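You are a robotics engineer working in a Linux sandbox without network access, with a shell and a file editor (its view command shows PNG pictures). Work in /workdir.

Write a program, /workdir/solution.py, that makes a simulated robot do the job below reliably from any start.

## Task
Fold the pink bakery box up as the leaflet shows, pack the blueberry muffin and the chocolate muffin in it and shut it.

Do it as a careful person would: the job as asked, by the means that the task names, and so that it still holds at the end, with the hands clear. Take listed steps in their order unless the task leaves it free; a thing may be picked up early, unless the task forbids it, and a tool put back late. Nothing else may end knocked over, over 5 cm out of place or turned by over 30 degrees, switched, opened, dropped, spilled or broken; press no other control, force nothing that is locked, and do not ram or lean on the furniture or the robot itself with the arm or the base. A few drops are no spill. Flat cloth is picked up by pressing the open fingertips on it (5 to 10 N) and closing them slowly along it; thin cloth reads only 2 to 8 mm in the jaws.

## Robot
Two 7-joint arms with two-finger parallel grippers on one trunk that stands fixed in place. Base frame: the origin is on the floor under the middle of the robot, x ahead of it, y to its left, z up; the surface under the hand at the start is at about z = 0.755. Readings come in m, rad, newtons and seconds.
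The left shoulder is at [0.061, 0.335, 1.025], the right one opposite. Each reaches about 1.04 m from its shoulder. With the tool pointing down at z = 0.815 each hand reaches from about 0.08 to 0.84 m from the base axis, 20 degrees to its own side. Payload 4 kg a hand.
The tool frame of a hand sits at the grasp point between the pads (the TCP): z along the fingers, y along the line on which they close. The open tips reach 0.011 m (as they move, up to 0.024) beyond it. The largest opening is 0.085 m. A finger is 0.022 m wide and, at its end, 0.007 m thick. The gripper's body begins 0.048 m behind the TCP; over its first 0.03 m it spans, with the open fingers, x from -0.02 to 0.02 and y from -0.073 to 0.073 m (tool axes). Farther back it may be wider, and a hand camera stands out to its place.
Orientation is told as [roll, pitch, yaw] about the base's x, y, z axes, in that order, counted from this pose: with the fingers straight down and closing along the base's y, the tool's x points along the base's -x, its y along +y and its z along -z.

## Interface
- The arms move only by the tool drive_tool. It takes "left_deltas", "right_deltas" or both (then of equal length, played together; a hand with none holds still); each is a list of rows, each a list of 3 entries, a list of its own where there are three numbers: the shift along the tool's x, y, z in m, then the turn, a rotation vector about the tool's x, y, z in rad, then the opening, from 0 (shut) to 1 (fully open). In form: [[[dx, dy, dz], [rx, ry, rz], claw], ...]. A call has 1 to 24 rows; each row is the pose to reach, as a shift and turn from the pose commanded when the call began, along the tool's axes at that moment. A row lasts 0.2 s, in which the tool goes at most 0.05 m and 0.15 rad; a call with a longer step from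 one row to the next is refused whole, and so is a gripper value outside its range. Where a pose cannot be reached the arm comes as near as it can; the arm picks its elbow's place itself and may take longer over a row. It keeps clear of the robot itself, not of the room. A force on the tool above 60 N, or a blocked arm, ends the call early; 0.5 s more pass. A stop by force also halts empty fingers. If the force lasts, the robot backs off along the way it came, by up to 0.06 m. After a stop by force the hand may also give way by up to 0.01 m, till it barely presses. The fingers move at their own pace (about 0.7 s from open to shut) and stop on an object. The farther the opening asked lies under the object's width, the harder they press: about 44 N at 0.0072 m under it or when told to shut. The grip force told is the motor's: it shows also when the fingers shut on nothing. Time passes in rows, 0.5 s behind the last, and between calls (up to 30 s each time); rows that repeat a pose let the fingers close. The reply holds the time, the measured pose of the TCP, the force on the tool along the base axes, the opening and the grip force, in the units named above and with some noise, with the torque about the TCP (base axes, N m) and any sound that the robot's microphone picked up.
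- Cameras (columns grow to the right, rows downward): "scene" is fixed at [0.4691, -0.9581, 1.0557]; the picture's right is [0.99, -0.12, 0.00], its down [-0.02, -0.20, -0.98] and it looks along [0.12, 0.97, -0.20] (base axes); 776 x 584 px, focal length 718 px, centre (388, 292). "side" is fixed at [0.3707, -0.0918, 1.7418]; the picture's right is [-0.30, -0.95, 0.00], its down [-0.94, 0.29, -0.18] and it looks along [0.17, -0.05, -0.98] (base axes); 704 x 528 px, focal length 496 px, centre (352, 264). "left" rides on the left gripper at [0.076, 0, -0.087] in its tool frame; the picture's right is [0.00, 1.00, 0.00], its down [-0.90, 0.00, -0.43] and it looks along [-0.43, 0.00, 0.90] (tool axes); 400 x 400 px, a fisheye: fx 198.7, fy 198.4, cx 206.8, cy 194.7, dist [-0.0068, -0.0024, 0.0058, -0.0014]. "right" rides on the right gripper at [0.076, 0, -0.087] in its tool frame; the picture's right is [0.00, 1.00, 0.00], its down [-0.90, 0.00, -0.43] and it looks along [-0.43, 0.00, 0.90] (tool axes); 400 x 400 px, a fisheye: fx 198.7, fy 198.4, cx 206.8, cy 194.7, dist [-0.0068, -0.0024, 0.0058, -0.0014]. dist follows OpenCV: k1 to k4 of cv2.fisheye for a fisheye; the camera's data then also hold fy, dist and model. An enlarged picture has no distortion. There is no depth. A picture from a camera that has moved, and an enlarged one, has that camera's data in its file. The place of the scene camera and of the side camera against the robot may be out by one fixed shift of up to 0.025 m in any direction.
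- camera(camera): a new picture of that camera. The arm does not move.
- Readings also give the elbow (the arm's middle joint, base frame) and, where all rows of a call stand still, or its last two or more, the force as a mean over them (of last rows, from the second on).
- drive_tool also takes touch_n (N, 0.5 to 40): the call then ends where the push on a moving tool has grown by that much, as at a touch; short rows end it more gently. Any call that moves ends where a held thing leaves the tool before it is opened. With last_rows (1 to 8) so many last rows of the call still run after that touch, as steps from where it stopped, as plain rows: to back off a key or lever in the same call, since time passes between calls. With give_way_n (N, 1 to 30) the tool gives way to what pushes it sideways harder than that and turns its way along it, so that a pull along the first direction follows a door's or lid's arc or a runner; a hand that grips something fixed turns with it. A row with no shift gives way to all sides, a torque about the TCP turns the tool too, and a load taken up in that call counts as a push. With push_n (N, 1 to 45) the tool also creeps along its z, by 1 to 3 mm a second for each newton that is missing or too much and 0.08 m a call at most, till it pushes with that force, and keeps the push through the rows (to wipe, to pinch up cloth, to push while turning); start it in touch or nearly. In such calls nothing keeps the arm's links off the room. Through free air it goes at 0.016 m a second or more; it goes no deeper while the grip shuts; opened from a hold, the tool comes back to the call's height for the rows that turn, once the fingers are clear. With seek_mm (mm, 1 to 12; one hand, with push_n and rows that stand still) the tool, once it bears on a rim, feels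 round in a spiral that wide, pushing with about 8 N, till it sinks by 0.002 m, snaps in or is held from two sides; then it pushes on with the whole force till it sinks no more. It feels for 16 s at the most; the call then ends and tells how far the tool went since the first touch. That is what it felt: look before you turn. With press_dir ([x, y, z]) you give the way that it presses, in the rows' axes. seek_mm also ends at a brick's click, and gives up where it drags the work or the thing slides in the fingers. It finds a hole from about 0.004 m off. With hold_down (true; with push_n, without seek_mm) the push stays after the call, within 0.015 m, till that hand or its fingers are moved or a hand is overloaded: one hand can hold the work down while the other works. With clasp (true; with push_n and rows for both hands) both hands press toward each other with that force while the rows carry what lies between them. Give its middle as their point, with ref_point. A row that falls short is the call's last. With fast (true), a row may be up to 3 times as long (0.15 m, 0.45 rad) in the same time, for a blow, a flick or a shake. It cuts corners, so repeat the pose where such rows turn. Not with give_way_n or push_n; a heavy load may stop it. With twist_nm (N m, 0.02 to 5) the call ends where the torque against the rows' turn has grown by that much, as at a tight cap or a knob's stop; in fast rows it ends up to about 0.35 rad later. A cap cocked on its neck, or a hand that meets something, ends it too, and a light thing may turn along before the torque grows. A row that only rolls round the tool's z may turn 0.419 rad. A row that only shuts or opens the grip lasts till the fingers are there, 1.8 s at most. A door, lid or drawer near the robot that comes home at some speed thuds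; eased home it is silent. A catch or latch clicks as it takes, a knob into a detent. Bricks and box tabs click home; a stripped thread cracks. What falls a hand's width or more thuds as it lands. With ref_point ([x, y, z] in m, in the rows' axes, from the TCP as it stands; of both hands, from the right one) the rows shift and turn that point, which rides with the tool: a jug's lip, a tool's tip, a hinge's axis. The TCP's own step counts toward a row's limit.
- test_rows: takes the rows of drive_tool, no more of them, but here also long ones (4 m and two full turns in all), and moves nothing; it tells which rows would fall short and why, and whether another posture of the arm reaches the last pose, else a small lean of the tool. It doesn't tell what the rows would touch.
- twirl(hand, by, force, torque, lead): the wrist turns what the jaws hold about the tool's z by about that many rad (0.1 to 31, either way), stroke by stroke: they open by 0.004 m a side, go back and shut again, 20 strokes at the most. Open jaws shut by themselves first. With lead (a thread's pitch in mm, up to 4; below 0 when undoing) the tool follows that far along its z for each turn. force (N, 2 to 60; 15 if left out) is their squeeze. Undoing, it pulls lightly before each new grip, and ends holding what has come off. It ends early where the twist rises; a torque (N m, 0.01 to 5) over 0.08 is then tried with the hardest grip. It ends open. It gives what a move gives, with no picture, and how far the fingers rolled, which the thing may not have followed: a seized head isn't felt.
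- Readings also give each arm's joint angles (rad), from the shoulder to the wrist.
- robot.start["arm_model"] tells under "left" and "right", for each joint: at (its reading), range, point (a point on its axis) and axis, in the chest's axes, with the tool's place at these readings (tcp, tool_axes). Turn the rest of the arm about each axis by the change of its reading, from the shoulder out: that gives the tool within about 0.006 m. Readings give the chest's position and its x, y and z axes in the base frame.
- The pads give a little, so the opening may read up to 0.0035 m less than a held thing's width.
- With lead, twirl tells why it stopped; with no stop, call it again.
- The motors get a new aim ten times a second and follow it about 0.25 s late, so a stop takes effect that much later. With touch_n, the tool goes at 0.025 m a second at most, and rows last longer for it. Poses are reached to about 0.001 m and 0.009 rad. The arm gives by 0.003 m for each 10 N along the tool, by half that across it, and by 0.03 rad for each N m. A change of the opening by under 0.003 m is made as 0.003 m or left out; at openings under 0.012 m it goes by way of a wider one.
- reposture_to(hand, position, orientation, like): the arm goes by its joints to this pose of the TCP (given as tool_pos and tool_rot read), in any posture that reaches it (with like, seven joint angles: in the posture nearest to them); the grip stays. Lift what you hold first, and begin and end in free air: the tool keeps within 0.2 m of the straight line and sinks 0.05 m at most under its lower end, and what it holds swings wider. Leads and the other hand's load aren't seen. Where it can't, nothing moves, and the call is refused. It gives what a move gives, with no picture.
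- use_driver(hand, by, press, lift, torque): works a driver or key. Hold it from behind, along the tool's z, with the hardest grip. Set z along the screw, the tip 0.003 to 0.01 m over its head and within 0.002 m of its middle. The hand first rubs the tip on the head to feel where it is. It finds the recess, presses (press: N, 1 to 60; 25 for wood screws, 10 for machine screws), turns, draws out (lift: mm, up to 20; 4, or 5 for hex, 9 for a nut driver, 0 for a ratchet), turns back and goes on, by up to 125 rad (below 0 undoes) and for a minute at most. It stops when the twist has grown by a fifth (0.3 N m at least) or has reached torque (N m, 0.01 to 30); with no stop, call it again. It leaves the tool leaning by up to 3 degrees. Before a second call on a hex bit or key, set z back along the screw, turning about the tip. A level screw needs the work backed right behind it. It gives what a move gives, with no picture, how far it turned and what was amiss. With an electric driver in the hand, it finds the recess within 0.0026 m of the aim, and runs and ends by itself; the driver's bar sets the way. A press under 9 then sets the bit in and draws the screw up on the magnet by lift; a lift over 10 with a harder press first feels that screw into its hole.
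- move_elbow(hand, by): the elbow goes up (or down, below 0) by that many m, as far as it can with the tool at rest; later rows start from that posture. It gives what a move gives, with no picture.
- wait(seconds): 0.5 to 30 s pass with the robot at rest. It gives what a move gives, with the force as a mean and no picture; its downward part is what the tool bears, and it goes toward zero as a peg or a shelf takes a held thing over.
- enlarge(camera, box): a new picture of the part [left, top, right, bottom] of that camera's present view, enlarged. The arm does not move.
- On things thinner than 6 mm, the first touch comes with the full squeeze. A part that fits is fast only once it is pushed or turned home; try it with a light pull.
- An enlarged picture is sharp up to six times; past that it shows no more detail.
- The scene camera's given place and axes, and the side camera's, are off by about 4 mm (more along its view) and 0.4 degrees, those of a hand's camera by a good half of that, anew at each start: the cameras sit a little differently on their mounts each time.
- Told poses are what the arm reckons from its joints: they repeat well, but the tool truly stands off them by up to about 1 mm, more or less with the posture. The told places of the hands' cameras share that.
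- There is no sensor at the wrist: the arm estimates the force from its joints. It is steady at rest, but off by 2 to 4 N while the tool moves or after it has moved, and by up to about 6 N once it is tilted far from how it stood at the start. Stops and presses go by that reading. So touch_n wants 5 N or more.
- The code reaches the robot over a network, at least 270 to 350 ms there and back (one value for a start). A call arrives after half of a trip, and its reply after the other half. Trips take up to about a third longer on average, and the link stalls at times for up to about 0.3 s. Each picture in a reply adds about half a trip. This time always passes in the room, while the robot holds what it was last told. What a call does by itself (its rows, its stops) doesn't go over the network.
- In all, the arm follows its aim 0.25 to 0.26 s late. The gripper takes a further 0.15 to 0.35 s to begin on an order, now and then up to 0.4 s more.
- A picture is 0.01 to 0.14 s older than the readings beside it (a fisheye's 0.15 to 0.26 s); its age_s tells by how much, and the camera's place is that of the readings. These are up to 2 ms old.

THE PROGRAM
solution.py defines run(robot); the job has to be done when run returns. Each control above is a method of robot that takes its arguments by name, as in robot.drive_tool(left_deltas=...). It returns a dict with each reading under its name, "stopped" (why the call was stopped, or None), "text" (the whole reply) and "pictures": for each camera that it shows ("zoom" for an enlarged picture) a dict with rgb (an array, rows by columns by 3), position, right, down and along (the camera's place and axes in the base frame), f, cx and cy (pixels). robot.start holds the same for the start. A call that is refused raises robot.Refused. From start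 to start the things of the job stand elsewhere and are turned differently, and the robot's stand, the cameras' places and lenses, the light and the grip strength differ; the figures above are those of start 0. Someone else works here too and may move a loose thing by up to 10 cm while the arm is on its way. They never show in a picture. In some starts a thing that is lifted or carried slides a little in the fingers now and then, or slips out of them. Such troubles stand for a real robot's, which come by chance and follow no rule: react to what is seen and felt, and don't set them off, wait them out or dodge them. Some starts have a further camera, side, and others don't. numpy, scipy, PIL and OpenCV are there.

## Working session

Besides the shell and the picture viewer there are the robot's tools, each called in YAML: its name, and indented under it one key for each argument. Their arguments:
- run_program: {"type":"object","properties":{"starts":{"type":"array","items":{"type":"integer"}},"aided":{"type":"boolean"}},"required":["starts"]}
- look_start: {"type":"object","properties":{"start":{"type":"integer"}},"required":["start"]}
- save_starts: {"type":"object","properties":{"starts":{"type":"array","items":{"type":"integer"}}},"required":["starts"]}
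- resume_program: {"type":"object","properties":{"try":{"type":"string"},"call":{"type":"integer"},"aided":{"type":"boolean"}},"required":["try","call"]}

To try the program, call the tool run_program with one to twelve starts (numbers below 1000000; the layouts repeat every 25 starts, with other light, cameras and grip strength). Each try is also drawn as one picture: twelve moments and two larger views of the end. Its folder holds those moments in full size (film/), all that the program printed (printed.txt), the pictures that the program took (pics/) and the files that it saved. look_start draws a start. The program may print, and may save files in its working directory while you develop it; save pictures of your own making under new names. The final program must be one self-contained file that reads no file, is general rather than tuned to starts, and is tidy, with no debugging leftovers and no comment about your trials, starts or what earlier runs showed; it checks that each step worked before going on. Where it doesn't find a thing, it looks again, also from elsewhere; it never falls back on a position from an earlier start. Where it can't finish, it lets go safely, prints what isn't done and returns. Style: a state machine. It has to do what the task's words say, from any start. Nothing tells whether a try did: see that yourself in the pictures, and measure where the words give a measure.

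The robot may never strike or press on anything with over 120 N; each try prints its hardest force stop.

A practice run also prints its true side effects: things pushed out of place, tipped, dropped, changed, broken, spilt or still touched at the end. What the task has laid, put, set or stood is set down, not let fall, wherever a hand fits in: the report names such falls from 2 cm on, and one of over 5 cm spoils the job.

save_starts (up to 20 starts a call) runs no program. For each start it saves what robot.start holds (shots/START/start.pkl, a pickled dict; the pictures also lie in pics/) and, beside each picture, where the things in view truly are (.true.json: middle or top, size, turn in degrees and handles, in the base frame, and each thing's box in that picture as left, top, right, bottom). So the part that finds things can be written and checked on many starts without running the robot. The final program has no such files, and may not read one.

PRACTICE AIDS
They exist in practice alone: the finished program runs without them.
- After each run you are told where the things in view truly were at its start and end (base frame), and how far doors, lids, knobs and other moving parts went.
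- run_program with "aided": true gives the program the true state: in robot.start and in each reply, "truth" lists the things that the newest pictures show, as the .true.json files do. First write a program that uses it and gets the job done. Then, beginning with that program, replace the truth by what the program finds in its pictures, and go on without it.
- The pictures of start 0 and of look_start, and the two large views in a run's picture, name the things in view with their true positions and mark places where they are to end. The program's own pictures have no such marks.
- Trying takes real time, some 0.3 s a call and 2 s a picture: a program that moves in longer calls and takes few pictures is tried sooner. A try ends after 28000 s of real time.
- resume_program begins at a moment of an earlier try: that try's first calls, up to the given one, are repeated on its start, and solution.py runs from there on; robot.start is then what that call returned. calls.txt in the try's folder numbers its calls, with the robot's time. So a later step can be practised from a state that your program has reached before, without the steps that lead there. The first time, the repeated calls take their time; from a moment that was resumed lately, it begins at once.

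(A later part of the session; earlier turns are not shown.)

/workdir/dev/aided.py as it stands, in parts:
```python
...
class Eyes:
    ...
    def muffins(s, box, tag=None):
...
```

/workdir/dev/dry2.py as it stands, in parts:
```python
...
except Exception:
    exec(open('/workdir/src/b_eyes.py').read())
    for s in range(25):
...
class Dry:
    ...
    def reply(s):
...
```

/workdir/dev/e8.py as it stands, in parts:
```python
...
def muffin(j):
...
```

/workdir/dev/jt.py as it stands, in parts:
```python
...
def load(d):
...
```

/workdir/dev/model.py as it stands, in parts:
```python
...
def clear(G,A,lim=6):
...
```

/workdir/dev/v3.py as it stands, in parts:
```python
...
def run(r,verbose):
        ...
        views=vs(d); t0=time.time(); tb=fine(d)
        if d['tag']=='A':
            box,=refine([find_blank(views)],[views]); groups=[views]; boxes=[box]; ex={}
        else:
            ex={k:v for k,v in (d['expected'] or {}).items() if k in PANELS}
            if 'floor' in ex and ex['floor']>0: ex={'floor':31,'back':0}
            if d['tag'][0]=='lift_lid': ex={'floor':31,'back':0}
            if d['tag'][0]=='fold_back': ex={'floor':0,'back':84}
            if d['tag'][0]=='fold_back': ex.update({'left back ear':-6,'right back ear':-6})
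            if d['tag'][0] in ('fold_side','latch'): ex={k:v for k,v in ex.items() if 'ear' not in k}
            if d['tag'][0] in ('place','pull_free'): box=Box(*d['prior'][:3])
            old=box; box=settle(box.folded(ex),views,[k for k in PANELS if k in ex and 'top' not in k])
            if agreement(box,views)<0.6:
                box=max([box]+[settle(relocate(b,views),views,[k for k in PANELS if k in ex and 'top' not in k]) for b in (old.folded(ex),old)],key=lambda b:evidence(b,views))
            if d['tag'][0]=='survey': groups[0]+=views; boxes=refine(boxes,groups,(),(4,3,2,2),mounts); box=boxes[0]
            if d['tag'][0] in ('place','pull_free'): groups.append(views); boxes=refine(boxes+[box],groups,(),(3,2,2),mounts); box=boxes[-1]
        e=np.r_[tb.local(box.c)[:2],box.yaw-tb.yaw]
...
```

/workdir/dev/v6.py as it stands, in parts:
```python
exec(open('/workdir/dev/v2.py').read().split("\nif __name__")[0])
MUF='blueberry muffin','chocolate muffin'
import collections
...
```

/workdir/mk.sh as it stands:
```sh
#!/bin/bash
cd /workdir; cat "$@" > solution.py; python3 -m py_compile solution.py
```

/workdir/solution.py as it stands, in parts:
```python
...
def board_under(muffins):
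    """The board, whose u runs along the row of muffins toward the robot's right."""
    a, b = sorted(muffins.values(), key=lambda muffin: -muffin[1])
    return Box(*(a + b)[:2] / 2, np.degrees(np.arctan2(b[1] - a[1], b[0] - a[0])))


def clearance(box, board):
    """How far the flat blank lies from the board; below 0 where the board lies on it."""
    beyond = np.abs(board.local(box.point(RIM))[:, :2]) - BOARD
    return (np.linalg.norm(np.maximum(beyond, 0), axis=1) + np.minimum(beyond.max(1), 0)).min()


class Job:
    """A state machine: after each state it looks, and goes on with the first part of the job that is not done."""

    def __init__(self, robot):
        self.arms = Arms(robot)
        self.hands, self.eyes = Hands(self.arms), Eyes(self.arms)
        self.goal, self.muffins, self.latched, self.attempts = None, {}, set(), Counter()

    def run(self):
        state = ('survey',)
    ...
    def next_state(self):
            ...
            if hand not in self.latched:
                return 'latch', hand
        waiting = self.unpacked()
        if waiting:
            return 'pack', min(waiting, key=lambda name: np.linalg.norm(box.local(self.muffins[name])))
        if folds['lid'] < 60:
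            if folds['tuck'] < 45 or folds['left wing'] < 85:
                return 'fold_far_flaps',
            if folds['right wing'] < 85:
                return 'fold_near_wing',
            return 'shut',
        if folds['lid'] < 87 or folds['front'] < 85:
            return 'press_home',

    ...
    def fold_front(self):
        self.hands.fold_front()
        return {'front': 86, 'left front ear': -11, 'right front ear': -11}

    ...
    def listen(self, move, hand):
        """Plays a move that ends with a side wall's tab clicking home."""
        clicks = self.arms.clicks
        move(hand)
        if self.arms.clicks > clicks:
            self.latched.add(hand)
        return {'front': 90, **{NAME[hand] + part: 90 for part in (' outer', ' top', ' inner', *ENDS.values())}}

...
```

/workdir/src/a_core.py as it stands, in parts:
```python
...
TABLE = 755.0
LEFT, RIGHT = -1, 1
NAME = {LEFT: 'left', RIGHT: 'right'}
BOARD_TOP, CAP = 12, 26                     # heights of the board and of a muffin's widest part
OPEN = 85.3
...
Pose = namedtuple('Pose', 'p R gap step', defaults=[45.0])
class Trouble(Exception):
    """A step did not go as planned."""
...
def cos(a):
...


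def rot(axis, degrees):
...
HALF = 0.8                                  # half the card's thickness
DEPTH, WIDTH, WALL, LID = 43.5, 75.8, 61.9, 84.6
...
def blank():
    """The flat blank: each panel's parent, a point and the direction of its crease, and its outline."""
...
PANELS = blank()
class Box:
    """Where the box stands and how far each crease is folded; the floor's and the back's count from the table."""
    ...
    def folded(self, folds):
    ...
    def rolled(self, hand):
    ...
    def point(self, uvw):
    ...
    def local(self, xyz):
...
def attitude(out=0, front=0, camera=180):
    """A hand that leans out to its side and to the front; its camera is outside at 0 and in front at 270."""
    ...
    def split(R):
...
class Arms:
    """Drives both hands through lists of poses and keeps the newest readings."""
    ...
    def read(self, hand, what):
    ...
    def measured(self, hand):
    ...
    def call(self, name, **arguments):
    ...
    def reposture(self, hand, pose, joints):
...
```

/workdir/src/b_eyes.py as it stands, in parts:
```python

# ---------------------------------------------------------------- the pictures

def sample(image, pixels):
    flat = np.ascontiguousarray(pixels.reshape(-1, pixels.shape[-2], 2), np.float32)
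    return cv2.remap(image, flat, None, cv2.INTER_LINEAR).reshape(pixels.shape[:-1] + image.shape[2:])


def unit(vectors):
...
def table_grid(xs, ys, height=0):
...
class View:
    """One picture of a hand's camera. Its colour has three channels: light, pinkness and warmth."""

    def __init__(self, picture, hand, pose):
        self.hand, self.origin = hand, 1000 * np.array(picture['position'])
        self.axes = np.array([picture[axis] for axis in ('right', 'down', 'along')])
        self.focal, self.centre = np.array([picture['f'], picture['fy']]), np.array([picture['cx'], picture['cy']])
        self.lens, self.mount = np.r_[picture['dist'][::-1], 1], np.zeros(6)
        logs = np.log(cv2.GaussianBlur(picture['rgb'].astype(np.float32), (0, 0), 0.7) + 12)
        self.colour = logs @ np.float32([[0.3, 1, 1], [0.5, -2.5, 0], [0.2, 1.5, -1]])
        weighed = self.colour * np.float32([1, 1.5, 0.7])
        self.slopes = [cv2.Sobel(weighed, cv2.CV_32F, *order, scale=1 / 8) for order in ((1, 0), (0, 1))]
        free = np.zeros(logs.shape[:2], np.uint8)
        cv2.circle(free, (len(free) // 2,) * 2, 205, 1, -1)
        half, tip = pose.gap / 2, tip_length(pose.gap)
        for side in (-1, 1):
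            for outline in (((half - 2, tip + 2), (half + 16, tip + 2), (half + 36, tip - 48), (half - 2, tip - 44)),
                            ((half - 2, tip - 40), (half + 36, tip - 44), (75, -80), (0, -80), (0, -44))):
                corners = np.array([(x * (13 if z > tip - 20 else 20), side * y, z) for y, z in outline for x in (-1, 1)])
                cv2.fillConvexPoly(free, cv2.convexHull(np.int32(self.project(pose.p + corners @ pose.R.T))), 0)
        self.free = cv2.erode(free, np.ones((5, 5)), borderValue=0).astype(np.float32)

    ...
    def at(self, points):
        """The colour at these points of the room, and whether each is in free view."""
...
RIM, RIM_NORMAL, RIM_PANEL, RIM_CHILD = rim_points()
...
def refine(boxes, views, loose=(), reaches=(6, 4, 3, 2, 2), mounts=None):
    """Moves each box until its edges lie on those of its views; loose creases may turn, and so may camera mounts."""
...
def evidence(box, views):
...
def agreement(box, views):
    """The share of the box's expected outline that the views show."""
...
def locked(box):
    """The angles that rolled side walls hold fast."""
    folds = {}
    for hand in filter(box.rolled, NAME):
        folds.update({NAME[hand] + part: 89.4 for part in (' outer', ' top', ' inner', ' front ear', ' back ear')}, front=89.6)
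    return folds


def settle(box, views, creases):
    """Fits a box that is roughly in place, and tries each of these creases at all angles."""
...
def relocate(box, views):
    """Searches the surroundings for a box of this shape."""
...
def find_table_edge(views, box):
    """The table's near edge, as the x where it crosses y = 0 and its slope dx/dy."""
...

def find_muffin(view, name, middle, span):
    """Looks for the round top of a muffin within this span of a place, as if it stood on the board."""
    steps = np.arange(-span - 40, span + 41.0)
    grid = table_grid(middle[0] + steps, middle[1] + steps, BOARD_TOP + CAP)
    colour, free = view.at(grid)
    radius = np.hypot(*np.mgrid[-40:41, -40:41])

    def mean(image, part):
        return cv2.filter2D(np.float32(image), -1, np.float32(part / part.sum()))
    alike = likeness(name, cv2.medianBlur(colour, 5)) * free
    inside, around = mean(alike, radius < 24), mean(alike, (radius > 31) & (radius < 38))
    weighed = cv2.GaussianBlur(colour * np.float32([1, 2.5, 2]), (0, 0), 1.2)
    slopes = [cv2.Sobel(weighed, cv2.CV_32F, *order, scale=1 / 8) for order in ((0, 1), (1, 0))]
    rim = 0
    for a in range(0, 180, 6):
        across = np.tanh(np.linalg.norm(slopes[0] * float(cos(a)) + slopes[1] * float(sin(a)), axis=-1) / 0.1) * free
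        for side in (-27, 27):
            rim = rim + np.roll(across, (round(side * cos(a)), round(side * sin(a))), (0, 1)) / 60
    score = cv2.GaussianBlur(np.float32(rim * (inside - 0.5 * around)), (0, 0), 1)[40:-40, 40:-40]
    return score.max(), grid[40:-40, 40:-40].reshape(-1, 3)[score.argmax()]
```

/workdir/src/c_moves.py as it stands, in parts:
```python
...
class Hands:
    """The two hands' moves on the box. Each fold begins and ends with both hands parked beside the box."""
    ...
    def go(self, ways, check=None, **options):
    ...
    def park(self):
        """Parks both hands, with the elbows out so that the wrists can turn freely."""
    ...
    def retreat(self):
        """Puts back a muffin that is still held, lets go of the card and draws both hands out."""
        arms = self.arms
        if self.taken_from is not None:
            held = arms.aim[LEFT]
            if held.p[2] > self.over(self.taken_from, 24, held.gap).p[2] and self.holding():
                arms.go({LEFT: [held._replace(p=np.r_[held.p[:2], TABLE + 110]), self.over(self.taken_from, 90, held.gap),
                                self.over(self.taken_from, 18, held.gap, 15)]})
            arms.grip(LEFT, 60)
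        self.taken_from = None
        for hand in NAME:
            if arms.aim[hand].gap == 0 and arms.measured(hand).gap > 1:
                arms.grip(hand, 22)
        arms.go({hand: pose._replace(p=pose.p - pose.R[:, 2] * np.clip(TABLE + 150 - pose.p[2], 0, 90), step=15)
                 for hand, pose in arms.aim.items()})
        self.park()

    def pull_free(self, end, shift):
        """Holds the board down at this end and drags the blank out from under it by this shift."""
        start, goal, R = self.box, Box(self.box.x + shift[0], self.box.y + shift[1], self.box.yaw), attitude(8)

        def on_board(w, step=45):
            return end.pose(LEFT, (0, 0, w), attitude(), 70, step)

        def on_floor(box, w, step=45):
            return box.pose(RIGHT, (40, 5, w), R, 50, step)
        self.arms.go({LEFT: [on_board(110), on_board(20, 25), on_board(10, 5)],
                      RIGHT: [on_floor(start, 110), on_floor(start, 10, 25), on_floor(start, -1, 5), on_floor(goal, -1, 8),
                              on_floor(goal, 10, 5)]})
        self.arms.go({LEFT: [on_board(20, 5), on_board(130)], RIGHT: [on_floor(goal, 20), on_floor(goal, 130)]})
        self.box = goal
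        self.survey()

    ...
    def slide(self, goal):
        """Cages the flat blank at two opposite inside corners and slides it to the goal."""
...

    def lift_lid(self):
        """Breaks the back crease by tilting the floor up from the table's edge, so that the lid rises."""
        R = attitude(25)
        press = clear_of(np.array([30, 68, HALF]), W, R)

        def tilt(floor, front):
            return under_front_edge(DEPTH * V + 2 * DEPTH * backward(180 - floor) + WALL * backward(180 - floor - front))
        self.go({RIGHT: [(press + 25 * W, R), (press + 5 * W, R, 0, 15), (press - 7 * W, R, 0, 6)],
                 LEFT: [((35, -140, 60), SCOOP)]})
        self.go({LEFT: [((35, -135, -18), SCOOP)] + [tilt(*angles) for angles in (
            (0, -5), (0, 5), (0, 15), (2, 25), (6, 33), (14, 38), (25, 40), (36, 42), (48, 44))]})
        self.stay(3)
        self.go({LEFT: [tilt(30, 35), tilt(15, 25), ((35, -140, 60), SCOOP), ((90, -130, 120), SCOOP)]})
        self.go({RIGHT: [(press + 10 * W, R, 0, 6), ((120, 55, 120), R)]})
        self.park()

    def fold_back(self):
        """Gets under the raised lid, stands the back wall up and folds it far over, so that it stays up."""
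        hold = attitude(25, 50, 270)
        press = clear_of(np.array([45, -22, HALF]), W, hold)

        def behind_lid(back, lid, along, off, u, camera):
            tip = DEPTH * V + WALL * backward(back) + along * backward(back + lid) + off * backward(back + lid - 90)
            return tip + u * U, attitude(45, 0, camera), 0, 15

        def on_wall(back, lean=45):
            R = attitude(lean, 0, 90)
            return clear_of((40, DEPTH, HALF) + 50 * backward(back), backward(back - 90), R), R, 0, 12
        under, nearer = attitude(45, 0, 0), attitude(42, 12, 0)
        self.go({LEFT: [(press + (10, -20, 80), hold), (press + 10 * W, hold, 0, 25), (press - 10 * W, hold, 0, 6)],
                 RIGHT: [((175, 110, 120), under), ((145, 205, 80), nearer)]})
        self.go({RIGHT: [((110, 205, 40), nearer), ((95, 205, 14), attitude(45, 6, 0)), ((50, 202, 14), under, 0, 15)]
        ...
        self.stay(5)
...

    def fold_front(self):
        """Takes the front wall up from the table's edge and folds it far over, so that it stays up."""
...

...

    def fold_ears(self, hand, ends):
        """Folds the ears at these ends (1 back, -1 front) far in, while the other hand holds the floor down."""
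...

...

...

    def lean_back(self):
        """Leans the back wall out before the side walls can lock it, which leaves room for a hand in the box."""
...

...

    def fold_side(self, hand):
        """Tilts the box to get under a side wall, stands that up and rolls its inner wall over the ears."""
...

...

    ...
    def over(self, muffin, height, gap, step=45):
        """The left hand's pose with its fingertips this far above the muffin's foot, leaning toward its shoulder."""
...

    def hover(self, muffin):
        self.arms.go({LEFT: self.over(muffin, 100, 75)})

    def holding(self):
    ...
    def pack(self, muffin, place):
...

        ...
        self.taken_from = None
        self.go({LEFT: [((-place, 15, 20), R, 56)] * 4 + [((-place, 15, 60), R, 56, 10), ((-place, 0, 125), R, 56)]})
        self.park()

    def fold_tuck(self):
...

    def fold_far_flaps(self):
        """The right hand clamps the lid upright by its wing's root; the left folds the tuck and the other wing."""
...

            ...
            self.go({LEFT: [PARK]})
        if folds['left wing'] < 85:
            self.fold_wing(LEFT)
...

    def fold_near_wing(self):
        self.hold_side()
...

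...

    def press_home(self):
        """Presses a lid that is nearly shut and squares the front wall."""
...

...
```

```bash
cd /workdir && rm -rf src_bak_057 && cp -r src src_bak_057 && python3 - <<'EOF'
import re
p='src/b_eyes.py'; s=open(p).read()
s=s.replace('''    def __init__(self, picture, hand, pose):
        self.hand, self.origin = hand, 1000 * np.array(picture['position'])
''','''    def __init__(self, picture, pose, mount):
        self.origin, self.mount = 1000 * np.array(picture['position']), mount
''').replace('''        self.lens, self.mount = np.r_[picture['dist'][::-1], 1], np.zeros(6)
''','''        self.lens = np.r_[picture['dist'][::-1], 1]
''')
s=s.replace('''def find_muffin(view, name, middle, span):
    """Looks for the round top of a muffin within this span of a place, as if it stood on the board."""
    steps = np.arange(-span - 40, span + 41.0)
    grid = table_grid(middle[0] + steps, middle[1] + steps, BOARD_TOP + CAP)
''','''def find_muffin(view, name, middle, span, height):
    """Looks within this span of a place for a muffin that stands at this height; tells how clear it is and its foot."""
    steps = np.arange(-span - 40, span + 41.0)
    grid = table_grid(middle[0] + steps, middle[1] + steps, height + CAP)
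''').replace('''grid[40:-40, 40:-40].reshape(-1, 3)[score.argmax()]
''','''grid[40:-40, 40:-40].reshape(-1, 3)[score.argmax()] - CAP * W
''')
s+='''

def cross_check(views, name, middle, span):
    """The foot of a muffin that two views show at one place, on the board or on the table; else None."""
    options = []
    for height in (BOARD_TOP, 0):
        (first, a), (second, b) = (find_muffin(view, name, middle, span, height) for view in views)
        options.append((np.linalg.norm(a - b), min(first, second), b))
    apart, score, foot = min(options, key=lambda option: option[0])
    return foot if apart < 8 and score > CLEAR else None


class Eyes:
    """Follows the box with the hands' cameras, and learns from the flat blank how these sit on their mounts."""

    def __init__(self, arms):
        self.arms, self.mounts = arms, {hand: np.zeros(6) for hand in NAME}
        self.blanks, self.groups = [], []

    def view(self, hand):
        picture = self.arms.call('camera', camera=NAME[hand])['pictures'][NAME[hand]]
        return View(picture, self.arms.measured(hand), self.mounts[hand])

    def find_blank(self):
        """The flat blank, and the table's edge in front of it."""
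        views = [self.view(hand) for hand in NAME]
        box, = refine([find_blank(views)], [views])
        edge = find_table_edge(views, box)
        if agreement(box, views) < 0.5 or edge is None:
            raise Trouble("the blank or the table's edge is not in sight")
        self.blanks, self.groups = [box], [views]
        return box, edge

    def track(self, box, expected):
        """Finds the box again after a move that should have set these creases; None where it is not in sight."""
        views, creases = [self.view(hand) for hand in NAME], [name for name in PANELS if name in expected and 'top' not in name]
        guesses = [box.folded(expected), box][:2 if expected else 1]

        def likeliest(boxes):
            return max(boxes, key=lambda each: evidence(each, views) + 5 * (each is boxes[0]))
        found = likeliest([settle(guess, views, creases) for guess in guesses])
        if agreement(found, views) < 0.6:
            found = likeliest([found] + [settle(relocate(guess, views), views, creases) for guess in guesses])
        if agreement(found, views) < 0.5:
            return None
        return found if any(found.folds.values()) else self.calibrate(found, views, box)

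    def calibrate(self, blank, views, before):
        if before is self.blanks[-1] and np.linalg.norm(blank.c - before.c) < 8 and abs(blank.yaw - before.yaw) < 2:
            self.groups[-1] += views
        else:
            self.blanks.append(blank)
            self.groups.append(views)
        self.blanks = refine(self.blanks, self.groups, (), (4, 3, 2, 2), self.mounts)
        return self.blanks[-1]
'''
s=s.replace('''# ---------------------------------------------------------------- the pictures

''','''# ---------------------------------------------------------------- the pictures

CLEAR = 0.25                                # the least score at which a muffin counts as seen


''')
open(p,'w').write(s)

p='src/c_moves.py'; s=open(p).read()
s=s.replace('''    def hover(self, muffin):
        self.arms.go({LEFT: self.over(muffin, 100, 75)})
''','''    def hover(self, spot, height):
        self.arms.go({LEFT: self.over(spot, height, 75)})

    def peer(self):
        """Takes the left hand's camera over the open box."""
        self.go({LEFT: [((40, 0, 125), attitude(12), 75)]})
''')
s=s.replace('''((-place, 0, 125), R, 56)]})
        self.park()
''','''((-place, 0, 125), R, 56)]})
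        self.park()
''')
s=s.replace('''                 for hand, pose in arms.aim.items()})
        self.park()
''','''                 for hand, pose in arms.aim.items()})
        if self.box:
            self.park()
''')
open(p,'w').write(s)
EOF
cat > src/d_job.py <<'EOF'


# ---------------------------------------------------------------- the job

MUFFINS = 'blueberry muffin', 'chocolate muffin'
SURVEY = {LEFT: ((540, 120, 1010), [-0.14, 0.85, -1.28, 1.22, 0.8, 1.6, 2.17]),
          RIGHT: ((540, -300, 1010), [-0.59, 0.8, -1.36, 1.38, 0.78, 1.55, 2.45])}
SURVEY_SHIFTS = (0, 0, 0), (-70, -40, 40), (60, 40, 0), (-120, 0, 80), (0, -80, 60)
LOOKOUTS = (130, 100), (130, 200), (210, 150), (130, 100), (60, 30), (60, -40)      # from the table's edge, and y
ENDS = {-1: ' front ear', 1: ' back ear'}
BOARD = 110, 55                             # half the length and width of the board that the muffins stand on
ATTEMPTS = 5


def board_under(muffins):
    """The board, whose u runs along the row of muffins toward the robot's right."""
    a, b = sorted(muffins.values(), key=lambda muffin: -muffin[1])
    return Box(*(a + b)[:2] / 2, np.degrees(np.arctan2(b[1] - a[1], b[0] - a[0])))


def clearance(box, board):
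    """How far the flat blank lies from the board; below 0 where the board lies on it."""
    beyond = np.abs(board.local(box.point(RIM))[:, :2]) - BOARD
    return (np.linalg.norm(np.maximum(beyond, 0), axis=1) + np.minimum(beyond.max(1), 0)).min()


class Job:
    """A state machine: after each state it looks, and goes on with the first part of the job that is not done."""

    def __init__(self, robot):
        self.arms = Arms(robot)
        self.hands, self.eyes = Hands(self.arms), Eyes(self.arms)
        self.edge, self.goal, self.lost = None, None, False
        self.muffins, self.packed, self.latched = {}, {}, set()
        self.expected, self.attempts = {}, Counter()

    def run(self):
        state = self.next_state()
        while state and self.attempts[state] < ATTEMPTS:
            self.attempts[state] += 1
            if not self.attempt(getattr(self, state[0]), *state[1:]):
                self.attempt(self.hands.retreat)
            if self.goal:
                self.look()
            state = self.next_state()
        print('not done from this step on: ' + state[0].replace('_', ' ') if state else 'done')

    def attempt(self, step, *arguments):
        try:
            step(*arguments)
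            return True
        except Trouble as trouble:
            print(step.__name__ + ':', trouble)
            return False

    def look(self):
        box = self.eyes.track(self.hands.box, self.expected)
        self.lost = box is None
        if box:
            self.hands.box, self.expected = box, {}

    def next_state(self):
        if not self.goal:
            return 'survey',
        if self.lost:
            return 'look_again',
        box = self.hands.box
        folds, begun = box.folds, any(map(box.rolled, NAME))
        if not begun and folds['floor'] + folds['back'] < 10:
            if not self.attempts['place',] and clearance(box, board_under(self.muffins)) < 0:
                return 'pull_free',
            astray = np.abs([box.x - self.goal.x, box.y - self.goal.y, box.yaw - self.goal.yaw]) > (8, 20, 5)
            return ('place',) if astray.any() else ('lift_lid',)
        if not begun and folds['back'] < 52:
            return 'fold_back',
        if not begun and folds['front'] < 65:
            return 'fold_front',
        for hand in (LEFT, RIGHT):
            if not box.rolled(hand) and any(folds[NAME[hand] + ear] < 75 for ear in ENDS.values()):
                return 'fold_ears', hand
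        if not begun and folds['back'] > 70 and self.attempts['lean_back',] < 2:
            return 'lean_back',
        for hand in (RIGHT, LEFT):
            if not box.rolled(hand):
                return 'fold_side', hand
            if hand not in self.latched:
                return 'latch', hand
        waiting = [name for name in MUFFINS if name not in self.packed]
        if any(name not in self.muffins for name in waiting):
            return 'seek', len(waiting)
        if waiting:
            return 'pack', min(waiting, key=lambda name: np.linalg.norm(self.muffins[name] - box.c))
        if folds['lid'] < 60:
            if folds['tuck'] < 45 or folds['left wing'] < 85:
                return 'fold_far_flaps',
            return ('fold_near_wing',) if folds['right wing'] < 85 else ('shut',)
        if folds['lid'] < 87 or folds['front'] < 85:
            return 'press_home',

    def survey(self):
        """Finds the blank and the muffins, and picks a free place at the table's edge to work at."""
        shift = SURVEY_SHIFTS[self.attempts['survey',] - 1]
        for hand, (place, joints) in SURVEY.items():
            self.arms.reposture(hand, Pose(np.add(place, shift), attitude(), OPEN), joints)
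        self.hands.box, (self.edge, slope) = self.eyes.find_blank()
        self.search_table()
        y = min(-190, min(muffin[1] for muffin in self.muffins.values()) - 330)
        y = max(y, 300 - np.sqrt(715 ** 2 - (self.edge + 20) ** 2))
        self.goal = Box(self.edge + slope * y + 78, y, -90 - np.degrees(slope))
        self.hands.survey()

    def search_table(self):
        """Looks from one place after another till each missing muffin has been seen from two of them."""
        views, missing = [], [name for name in MUFFINS if name not in {**self.muffins, **self.packed}]
        for ahead, y in LOOKOUTS:
            if not missing:
                return
            spot = np.array([self.edge + ahead, y, TABLE])
            self.hands.hover(spot, 200)
            views.append(self.eyes.view(LEFT))
            for name in missing if len(views) > 1 else ():
                foot = cross_check(views[-2:], name, spot + 60 * U, 240)
                if foot is not None:
                    self.muffins[name] = foot
            missing = [name for name in missing if name not in self.muffins]
        if missing:
            raise Trouble('not in sight: ' + ', '.join(missing))

    def look_again(self):
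        """Looks at the box from higher up, with all its creases in doubt."""
        self.hands.survey()
        self.expected = {**self.hands.box.folds, **self.expected}
        self.look()
        self.hands.park()

    def pull_free(self):
        box, board = self.hands.box, board_under(self.muffins)
        away, distance = unit(box.c - board.c)[:2], 20
        while clearance(Box(*box.c[:2] + distance * away, box.yaw), board) < 20:
            distance += 5
        end = max((board.point((u, 0, 0)) for u in (-88, 88)), key=lambda point: np.linalg.norm(point - box.c))
        self.hands.pull_free(Box(*end[:2], board.yaw), distance * away)

    def place(self):
        self.hands.slide(self.goal)

    def lift_lid(self):
        self.expected = {'floor': 31, 'back': 0}
        self.hands.lift_lid()

    def fold_back(self):
        self.expected = {'floor': 0, 'back': 84, 'left back ear': -6, 'right back ear': -6}
        self.hands.fold_back()

    def fold_front(self):
        self.expected = {'front': 86, 'left front ear': -11, 'right front ear': -11}
        self.hands.fold_front()

    def fold_ears(self, hand):
        ends = [end for end, ear in ENDS.items() if self.hands.box.folds[NAME[hand] + ear] < 75]
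        self.expected = {NAME[hand] + ENDS[end]: 92 for end in ends}
        self.hands.fold_ears(hand, ends)

    def lean_back(self):
        self.expected = {'back': 63}
        self.hands.lean_back()

    def fold_side(self, hand):
        self.listen(self.hands.fold_side, hand)

    def latch(self, hand):
        self.listen(self.hands.latch, hand)

    def listen(self, move, hand):
        """Plays a move that ends with a side wall's tab clicking home."""
        self.expected = {'front': 90, **{NAME[hand] + part: 90 for part in (' outer', ' top', ' inner')}}
        clicks = self.arms.clicks
        self.latched.discard(hand)
        try:
            move(hand)
        finally:
            if self.arms.clicks > clicks:
                self.latched.add(hand)

    def pack(self, name):
        """Looks at the muffin from two places close by and puts it in the free half of the box."""
        guess = self.muffins.pop(name)
        self.hands.hover(guess + 70 * V, 120)
        first = self.eyes.view(LEFT)
        score, guess = find_muffin(first, name, guess, 120, guess[2] - TABLE)
        if score < CLEAR:
            raise Trouble('the muffin is no longer there')
        self.hands.hover(guess, 85)
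        foot = cross_check([first, self.eyes.view(LEFT)], name, guess, 30)
        if foot is None:
            raise Trouble('the muffin is no longer there')
        self.hands.pack(foot, -29 * np.sign(sum(self.packed.values())) or 29)

    def seek(self, _waiting):
        """Sees which muffins stand in the box, and searches the table for any other whose place is not known."""
        box = self.hands.box
        self.hands.peer()
        view, self.packed = self.eyes.view(LEFT), {}
        for name in MUFFINS:
            score, foot = find_muffin(view, name, box.c, 60, 2 * HALF)
            if score > CLEAR and np.all(np.abs(box.local(foot)[:2]) < (WIDTH, DEPTH)):
                self.packed[name] = box.local(foot)[0]
        self.hands.park()
        self.search_table()
        self.hands.park()

    def fold_far_flaps(self):
        self.expected = {'back': 88, 'lid': 4, 'tuck': 65, 'left wing': 96}
        self.hands.fold_far_flaps()

    def fold_near_wing(self):
        self.expected = {'right wing': 96}
        self.hands.fold_near_wing()

    def shut(self):
        self.expected = {'back': 90, 'lid': 91, 'tuck': 88, 'front': 88}
        self.hands.shut()

    def press_home(self):
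        self.expected = {'lid': 91, 'front': 88}
        self.hands.press_home()


def run(robot):
    Job(robot).run()
EOF
cat > dev/logged.py <<'EOF'

import pickle, sys, time, builtins
np.set_printoptions(precision=1, suppress=True, linewidth=200)
RESUME = None
def print(*a):
    builtins.print(*a, file=open('log.txt', 'a'))
    if RESUME or 'done' in str(a[0]) or str(a[0]).endswith(':'): builtins.print(*a)
def short(n):
    return n.replace('pink bakery box ', '').replace('wall top', 'top').replace(' wall', '').replace('lid wing', 'wing').replace('tuck flap', 'tuck')
def ab(n): return ''.join(w[0] for w in n.split()) if ' ' in n else n[:3]
class Spy:
    def __init__(s, robot):
        s.r = robot; s.start = robot.start; s.n = 0; s.T = {}; s.fresh = {}; s.Refused = robot.Refused; s.note(robot.start)
    def note(s, r):
        for t in r.get('truth') or []: s.T[short(t['name'])] = s.fresh[short(t['name'])] = t
    def __getattr__(s, name):
        def f(**k):
            r = getattr(s.r, name)(**k); s.n += 1; s.note(r); s.last = r
            if 'left_joint angles' in r and name == 'drive_tool': open('joints.txt', 'a').write(f"{s.n} {r['left_joint angles']} {r['right_joint angles']} {r['left_elbow']} {r['right_elbow']} {r['left_contact_force']} {r['right_contact_force']} W {r['left_width']} {r['left_grasp_force']} {r['right_width']} {r['right_grasp_force']}\n")
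            if name == 'reposture_to' and s.n > 3: print('   reposture', s.n, k['hand'], r[k['hand'] + '_joint angles'])
            ex = [l[:200] for l in r['text'].split('\n') if l and not re.match(r'(left|right)_(tool_|contact|ft_|mean|width|grasp|joint|elbow)|chest|time_s', l) and 'joints allow' not in l]
            if ex and name not in ('camera', 'enlarge'): print('  TXT', s.n, ex)
            return r
        return f
def tbox(T):
    t = T['pink bakery box']; tilt = t.get('tilt', 0); c = np.array(t['centre']) * 1000 - rot(W, t['yaw']) @ V * DEPTH * (1 - cos(tilt))
    return Box(c[0], c[1], t['yaw'], {'floor': tilt, **{n: t['now'] - tilt * (n == 'back') for n, t in T.items() if 'now' in t}})
_view, _track, _find, _cross = Eyes.view, Eyes.track, find_muffin, cross_check
def view(s, hand):
    v = _view(s, hand); spy = s.arms.robot; v.n = spy.n
    pickle.dump(dict(pic=spy.last['pictures'][NAME[hand]], hand=hand, pose=tuple(s.arms.measured(hand)), mount=s.mounts[hand].copy(), T=spy.T), open('view_%03d.pkl' % spy.n, 'wb'))
    s.seen = getattr(s, 'seen', [])[-1:] + [v]
    return v
def track(s, box, expected):
    spy = s.arms.robot; spy.fresh = {}; t0 = time.process_time(); b = _track(s, box, expected)
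    pickle.dump(dict(prior=(box.x, box.y, box.yaw, box.folds), expected=expected, found=b and (b.x, b.y, b.yaw, b.folds), mounts=s.mounts), open('track_%03d.pkl' % spy.n, 'wb'))
    if b is None: print(f'[{spy.n}] LOST', s.state); return b
    print(f"[{spy.n}] t={s.arms.reply['time_s']:.0f}", *s.state, np.array([b.x, b.y, b.yaw]), box.local(b.c)[:2], f'ag={agreement(b, s.seen):.2f}', ' '.join(f'{ab(n)}={a:.0f}' for n, a in b.folds.items() if abs(a - box.folds[n]) > 1.5 or n in expected), f'({time.process_time() - t0:.0f}s)')
    if 'pink bakery box' in spy.T:
        tb = tbox(spy.T); print('        err', np.r_[tb.local(b.c)[:2], b.yaw - tb.yaw], ' '.join(f'{ab(k)}={b.folds[k]:.0f}/{tb.folds[k]:.0f}' for k in PANELS if abs(b.folds[k] - tb.folds[k]) > 4 and k in spy.fresh))
    return b
def find_muffin(v, name, middle, span, height):
    sc, p = _find(v, name, middle, span, height)
    if height not in (0, 12) or span == 120: print('    ', v.n, name[:4], f'{sc:.2f}', p)
    FOUND.append(f'{sc:.2f} {p[:2]}'); return sc, p
FOUND = []
def cross_check(views, name, middle, span):
    FOUND.clear(); p = _cross(views, name, middle, span); print('    ', views[1].n, name[:4], p, '<-', *FOUND); return p
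Eyes.view, Eyes.track = view, track
class DevJob(Job):
    def next_state(s):
        st = s.eyes.state = Job.next_state(s); b = s.hands.box
        if s.goal: pickle.dump(dict(aim={h: tuple(p) for h, p in s.arms.aim.items()}, box=(b.x, b.y, b.yaw, b.folds), goal=(s.goal.x, s.goal.y, s.goal.yaw), mounts=s.eyes.mounts, T=s.arms.robot.T,
                         job={k: getattr(s, k) for k in ('edge', 'muffins', 'packed', 'latched', 'attempts')}), open('ck_%d.pkl' % s.arms.robot.n, 'wb'))
        return st
def run(robot):
    DevJob(Spy(robot)).run()
def resumed(robot, ck):
    global RESUME
    RESUME = ck; j = DevJob(Spy(robot)); d = pickle.load(open('/workdir/runs/%s/ck_%d.pkl' % ck, 'rb'))
    j.arms.aim = {h: Pose(*p) for h, p in d['aim'].items()}; j.hands.box = Box(*d['box']); j.goal = Box(*d['goal']); j.eyes.mounts = d['mounts']; j.eyes.state = ('resumed',)
    j.__dict__.update(d['job']); j.arms.robot.T = d['T']; j.arms.robot.n = ck[1]; j.eyes.blanks = [None]
    def report(tag='', names=None, cam=None):
        s = j.arms.robot; s.fresh = {}; j.arms.call('camera', camera=cam or 'scene'); b = tbox(s.T)
        print(f'[{s.n}]', tag, j.hands.box.local(b.c)[:2], b.yaw, ' '.join(f"{ab(n)}={t['now']:.0f}" for n, t in sorted(s.fresh.items()) if 'now' in t and (not names or ab(n) in names.split())),
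              'F', *[j.arms.read(h, 'contact_force') for h in NAME], 'gap', *[round(j.arms.measured(h).gap, 1) for h in NAME])
    return j, report
EOF
cat dev/v0.py | head -30
```

```text
import pickle,json,glob,sys,time
for f in ('a_core','b_eyes'): exec(open(f'/workdir/src/{f}.py').read())
np.set_printoptions(precision=1,suppress=True,linewidth=200)
class R0:
    def __init__(s,d): s.start=d
def truth(s):
    T={}
    for f in sorted(glob.glob(f'/workdir/shots/{s}/pics/*.true.json')):
        for t in json.load(open(f))['things']: T[t['name']]=t
    return T
def overlay(box,view,rgb,k=2):
    im=cv2.resize(rgb[...,::-1],None,fx=k,fy=k,interpolation=cv2.INTER_CUBIC);im[cv2.resize(view.free,None,fx=k,fy=k)<.5]//=2
    e=Edges(box,view)
    for p,o,s in zip(e.place(stacked_frames(box)),e.outline,e.seam): cv2.circle(im,tuple(np.int32(np.round((p*k+(k-1)/2)*16))),12,(0,255,0) if o else (0,0,255) if s else (255,128,0),-1,shift=4)
    return im
if __name__=='__main__':
  T=[]
  for s in range(40):
    d=pickle.load(open(f'/workdir/shots/{s}/start.pkl','rb'));A=Arms(R0(d));t0=time.time()
    views=[View(d['pictures'][NAME[h]],h,A.aim[h]) for h in NAME];t=truth(s)['pink bakery box']
    b=find_blank(views);b0=b;b,=refine([b],[views]);e=find_table_edge(views,b)
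    print(s,np.array([b0.x,b0.y,b0.yaw])-[1000*t['centre'][0],1000*t['centre'][1],t['yaw']],np.array([b.x,b.y,b.yaw])-[1000*t['centre'][0],1000*t['centre'][1],t['yaw']],round(agreement(b,views),2),e and (round(e[0]),round(np.degrees(e[1]),1)),round(time.time()-t0,1))
    if s in (0,7,2):
        im=overlay(b,views[1],d['pictures']['right']['rgb'])
        for y in range(-500,200,20): cv2.circle(im,tuple(np.int32(2*views[1].project(np.array([e[0]+e[1]*y,y,TABLE]))+1)),1,(0,255,255),-1)
        T.append(im[100:650,200:750])
  cv2.imwrite('/workdir/pics/m.png',np.hstack(T))
```

```bash
cd /workdir && python3 - <<'EOF'
p='src/d_job.py'; s=open(p).read()
s=s.replace("return 'seek', len(waiting)","return 'seek',").replace("def seek(self, _waiting):","def seek(self):").replace("ATTEMPTS = 5","ATTEMPTS = 6").replace("(0, -80, 60)","(0, -80, 60), (0, 0, 100)")
open(p,'w').write(s)
EOF
./mk.sh src/a_core.py src/b_eyes.py src/c_moves.py src/d_job.py dev/logged.py; cat dev/dry2.py | head -60
```

```text
import sys,json,glob,pickle;sys.path.insert(0,'/workdir/dev')
import numpy as np, model as M
from dry import truth,R0,Rot
for f in ('a_core','b_eyes','c_moves','d_job'): exec(open(f'/workdir/src/{f}.py').read())
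np.set_printoptions(precision=0,suppress=True,linewidth=200)
EDGE={}
try: EDGE=pickle.load(open('/workdir/dev/edges.pkl','rb'))
except Exception:
    exec(open('/workdir/src/b_eyes.py').read())
    for s in range(25):
        d=pickle.load(open(f'/workdir/shots/{s}/start.pkl','rb'));A=Arms(type('R',(),dict(start=d)))
        views=[View(d['pictures'][NAME[h]],h,A.aim[h]) for h in NAME];b,=refine([find_blank(views)],[views]);EDGE[s]=find_table_edge(views,b)
    pickle.dump(EDGE,open('/workdir/dev/edges.pkl','wb'))
class Dry:
    class Refused(Exception): pass
    def __init__(s,n,deep):
        s.start=pickle.load(open(f'/workdir/shots/{n}/start.pkl','rb'));s.T={t['name']:t for t in truth(n)};s.n0=n;s.deep=deep
        s.q={h:np.array(s.start[h+'_joint angles']) for h in('left','right')}
        s.P={h:(np.array(s.start[h+'_tool_pos']),Rot.from_euler('xyz',s.start[h+'_tool_rot']).as_matrix()@R0) for h in s.q}
        s.w={h:1. for h in s.q};s.t=0;s.n=0;s.log={};s.muf={k:np.array(s.T[k]['centre'])*1000-[0,0,20] for k in MUFFINS};s.fake=None
    def reply(s):
        r=dict(s.start);r['text']='heard: click';r['stopped']=None
        for h in s.q:
            r[h+'_tool_pos']=s.P[h][0].tolist();r[h+'_tool_rot']=Rot.from_matrix(s.P[h][1]@R0).as_euler('xyz').tolist()
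            fr=sys._getframe();names=[]
            while fr: names.append(fr.f_code.co_name);fr=fr.f_back
            r[h+'_width']=max(s.w[h]*.0853,.0064 if 'hold_side' in names else .047 if "pack" in names else .0016)
            r[h+'_joint angles']=list(s.q[h]) if s.deep else ELBOWS_OUT[LEFT if h=='left' else RIGHT]
            r[h+'_grasp_force']=4.
        return r
    def note(s,k,v,info=''):
        if k not in s.log or v<s.log[k][0]: s.log[k]=(v,info)
    def reposture_to(s,hand,position,orientation,like):
        s.P[hand]=(np.array(position),Rot.from_euler('xyz',orientation).as_matrix()@R0);s.q[hand],e=M.ik(hand,*s.P[hand],like);s.t+=4;return s.reply()
    def wait(s,seconds): s.t+=seconds+.4;return s.reply()
    def drive_tool(s,left_deltas=None,right_deltas=None,**k):
        D={h:d for h,d in(('left',left_deltas),('right',right_deltas)) if d};P0=dict(s.P);s.n+=1
        N=len(next(iter(D.values())))
        for i in range(N):
            for h,d in D.items():
                p,R=P0[h];a,b,c=d[i];last=s.P[h];s.P[h]=(p+R@a,R@M.rv(b));s.w[h]=c
                assert np.linalg.norm(last[0]-s.P[h][0])<.05 and np.linalg.norm(turn(last[1],s.P[h][1]))<.15
                wr=s.P[h][0]*1000-s.P[h][1][:,2]*WR;dist=np.linalg.norm(wr-[60,335 if h=='left' else -335,1025])
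                s.note('far '+h,730-dist,(s.state,i));s.note('near '+h,dist-245,(s.state,i))
                if s.deep:
                    s.q[h],e=M.ik(h,*s.P[h],s.q[h]);s.note('ik '+h,-e*1000,(s.state,s.n,i))
                if h=='left' and s.state[0]!='pack':
                    G=M.place(M.gripper(s.w[h]*85),s.P[h][0]*1000,s.P[h][1])
                    pts=np.array([m+[0,0,20] for m in s.muf.values() if m[2]>760])
                    if len(pts) and np.linalg.norm(pts-s.P[h][0]*1000,axis=1).min()<260: s.note('muffin',min(M.sdf(B,pts).min() for B in G.values())-27,(s.state,s.n,i))
            if s.deep and np.linalg.norm(s.P['left'][0]-s.P['right'][0])<0.25:
                g=M.apart(*[M.place(M.gripper(s.w[h]*85),s.P[h][0]*1000,s.P[h][1]) for h in s.q]);s.note('gap '+s.state[0],g[0],(s.n,i,g[1:]))
        s.t+=0.2*N+0.9
        return s.reply()
t,Q,ax,pp=M.fk('left',M.AM['left']['at']);WR=1000*(t-pp[5])@Q[:,2]
class Eyes:
    def __init__(s,arms): s.r=arms.robot
    def find_blank(s):
        t=s.r.T['pink bakery box'];return Box(t['centre'][0]*1000,t['centre'][1]*1000,t['yaw']),EDGE[s.r.n0]
    def track(s,box,expected,state):
```

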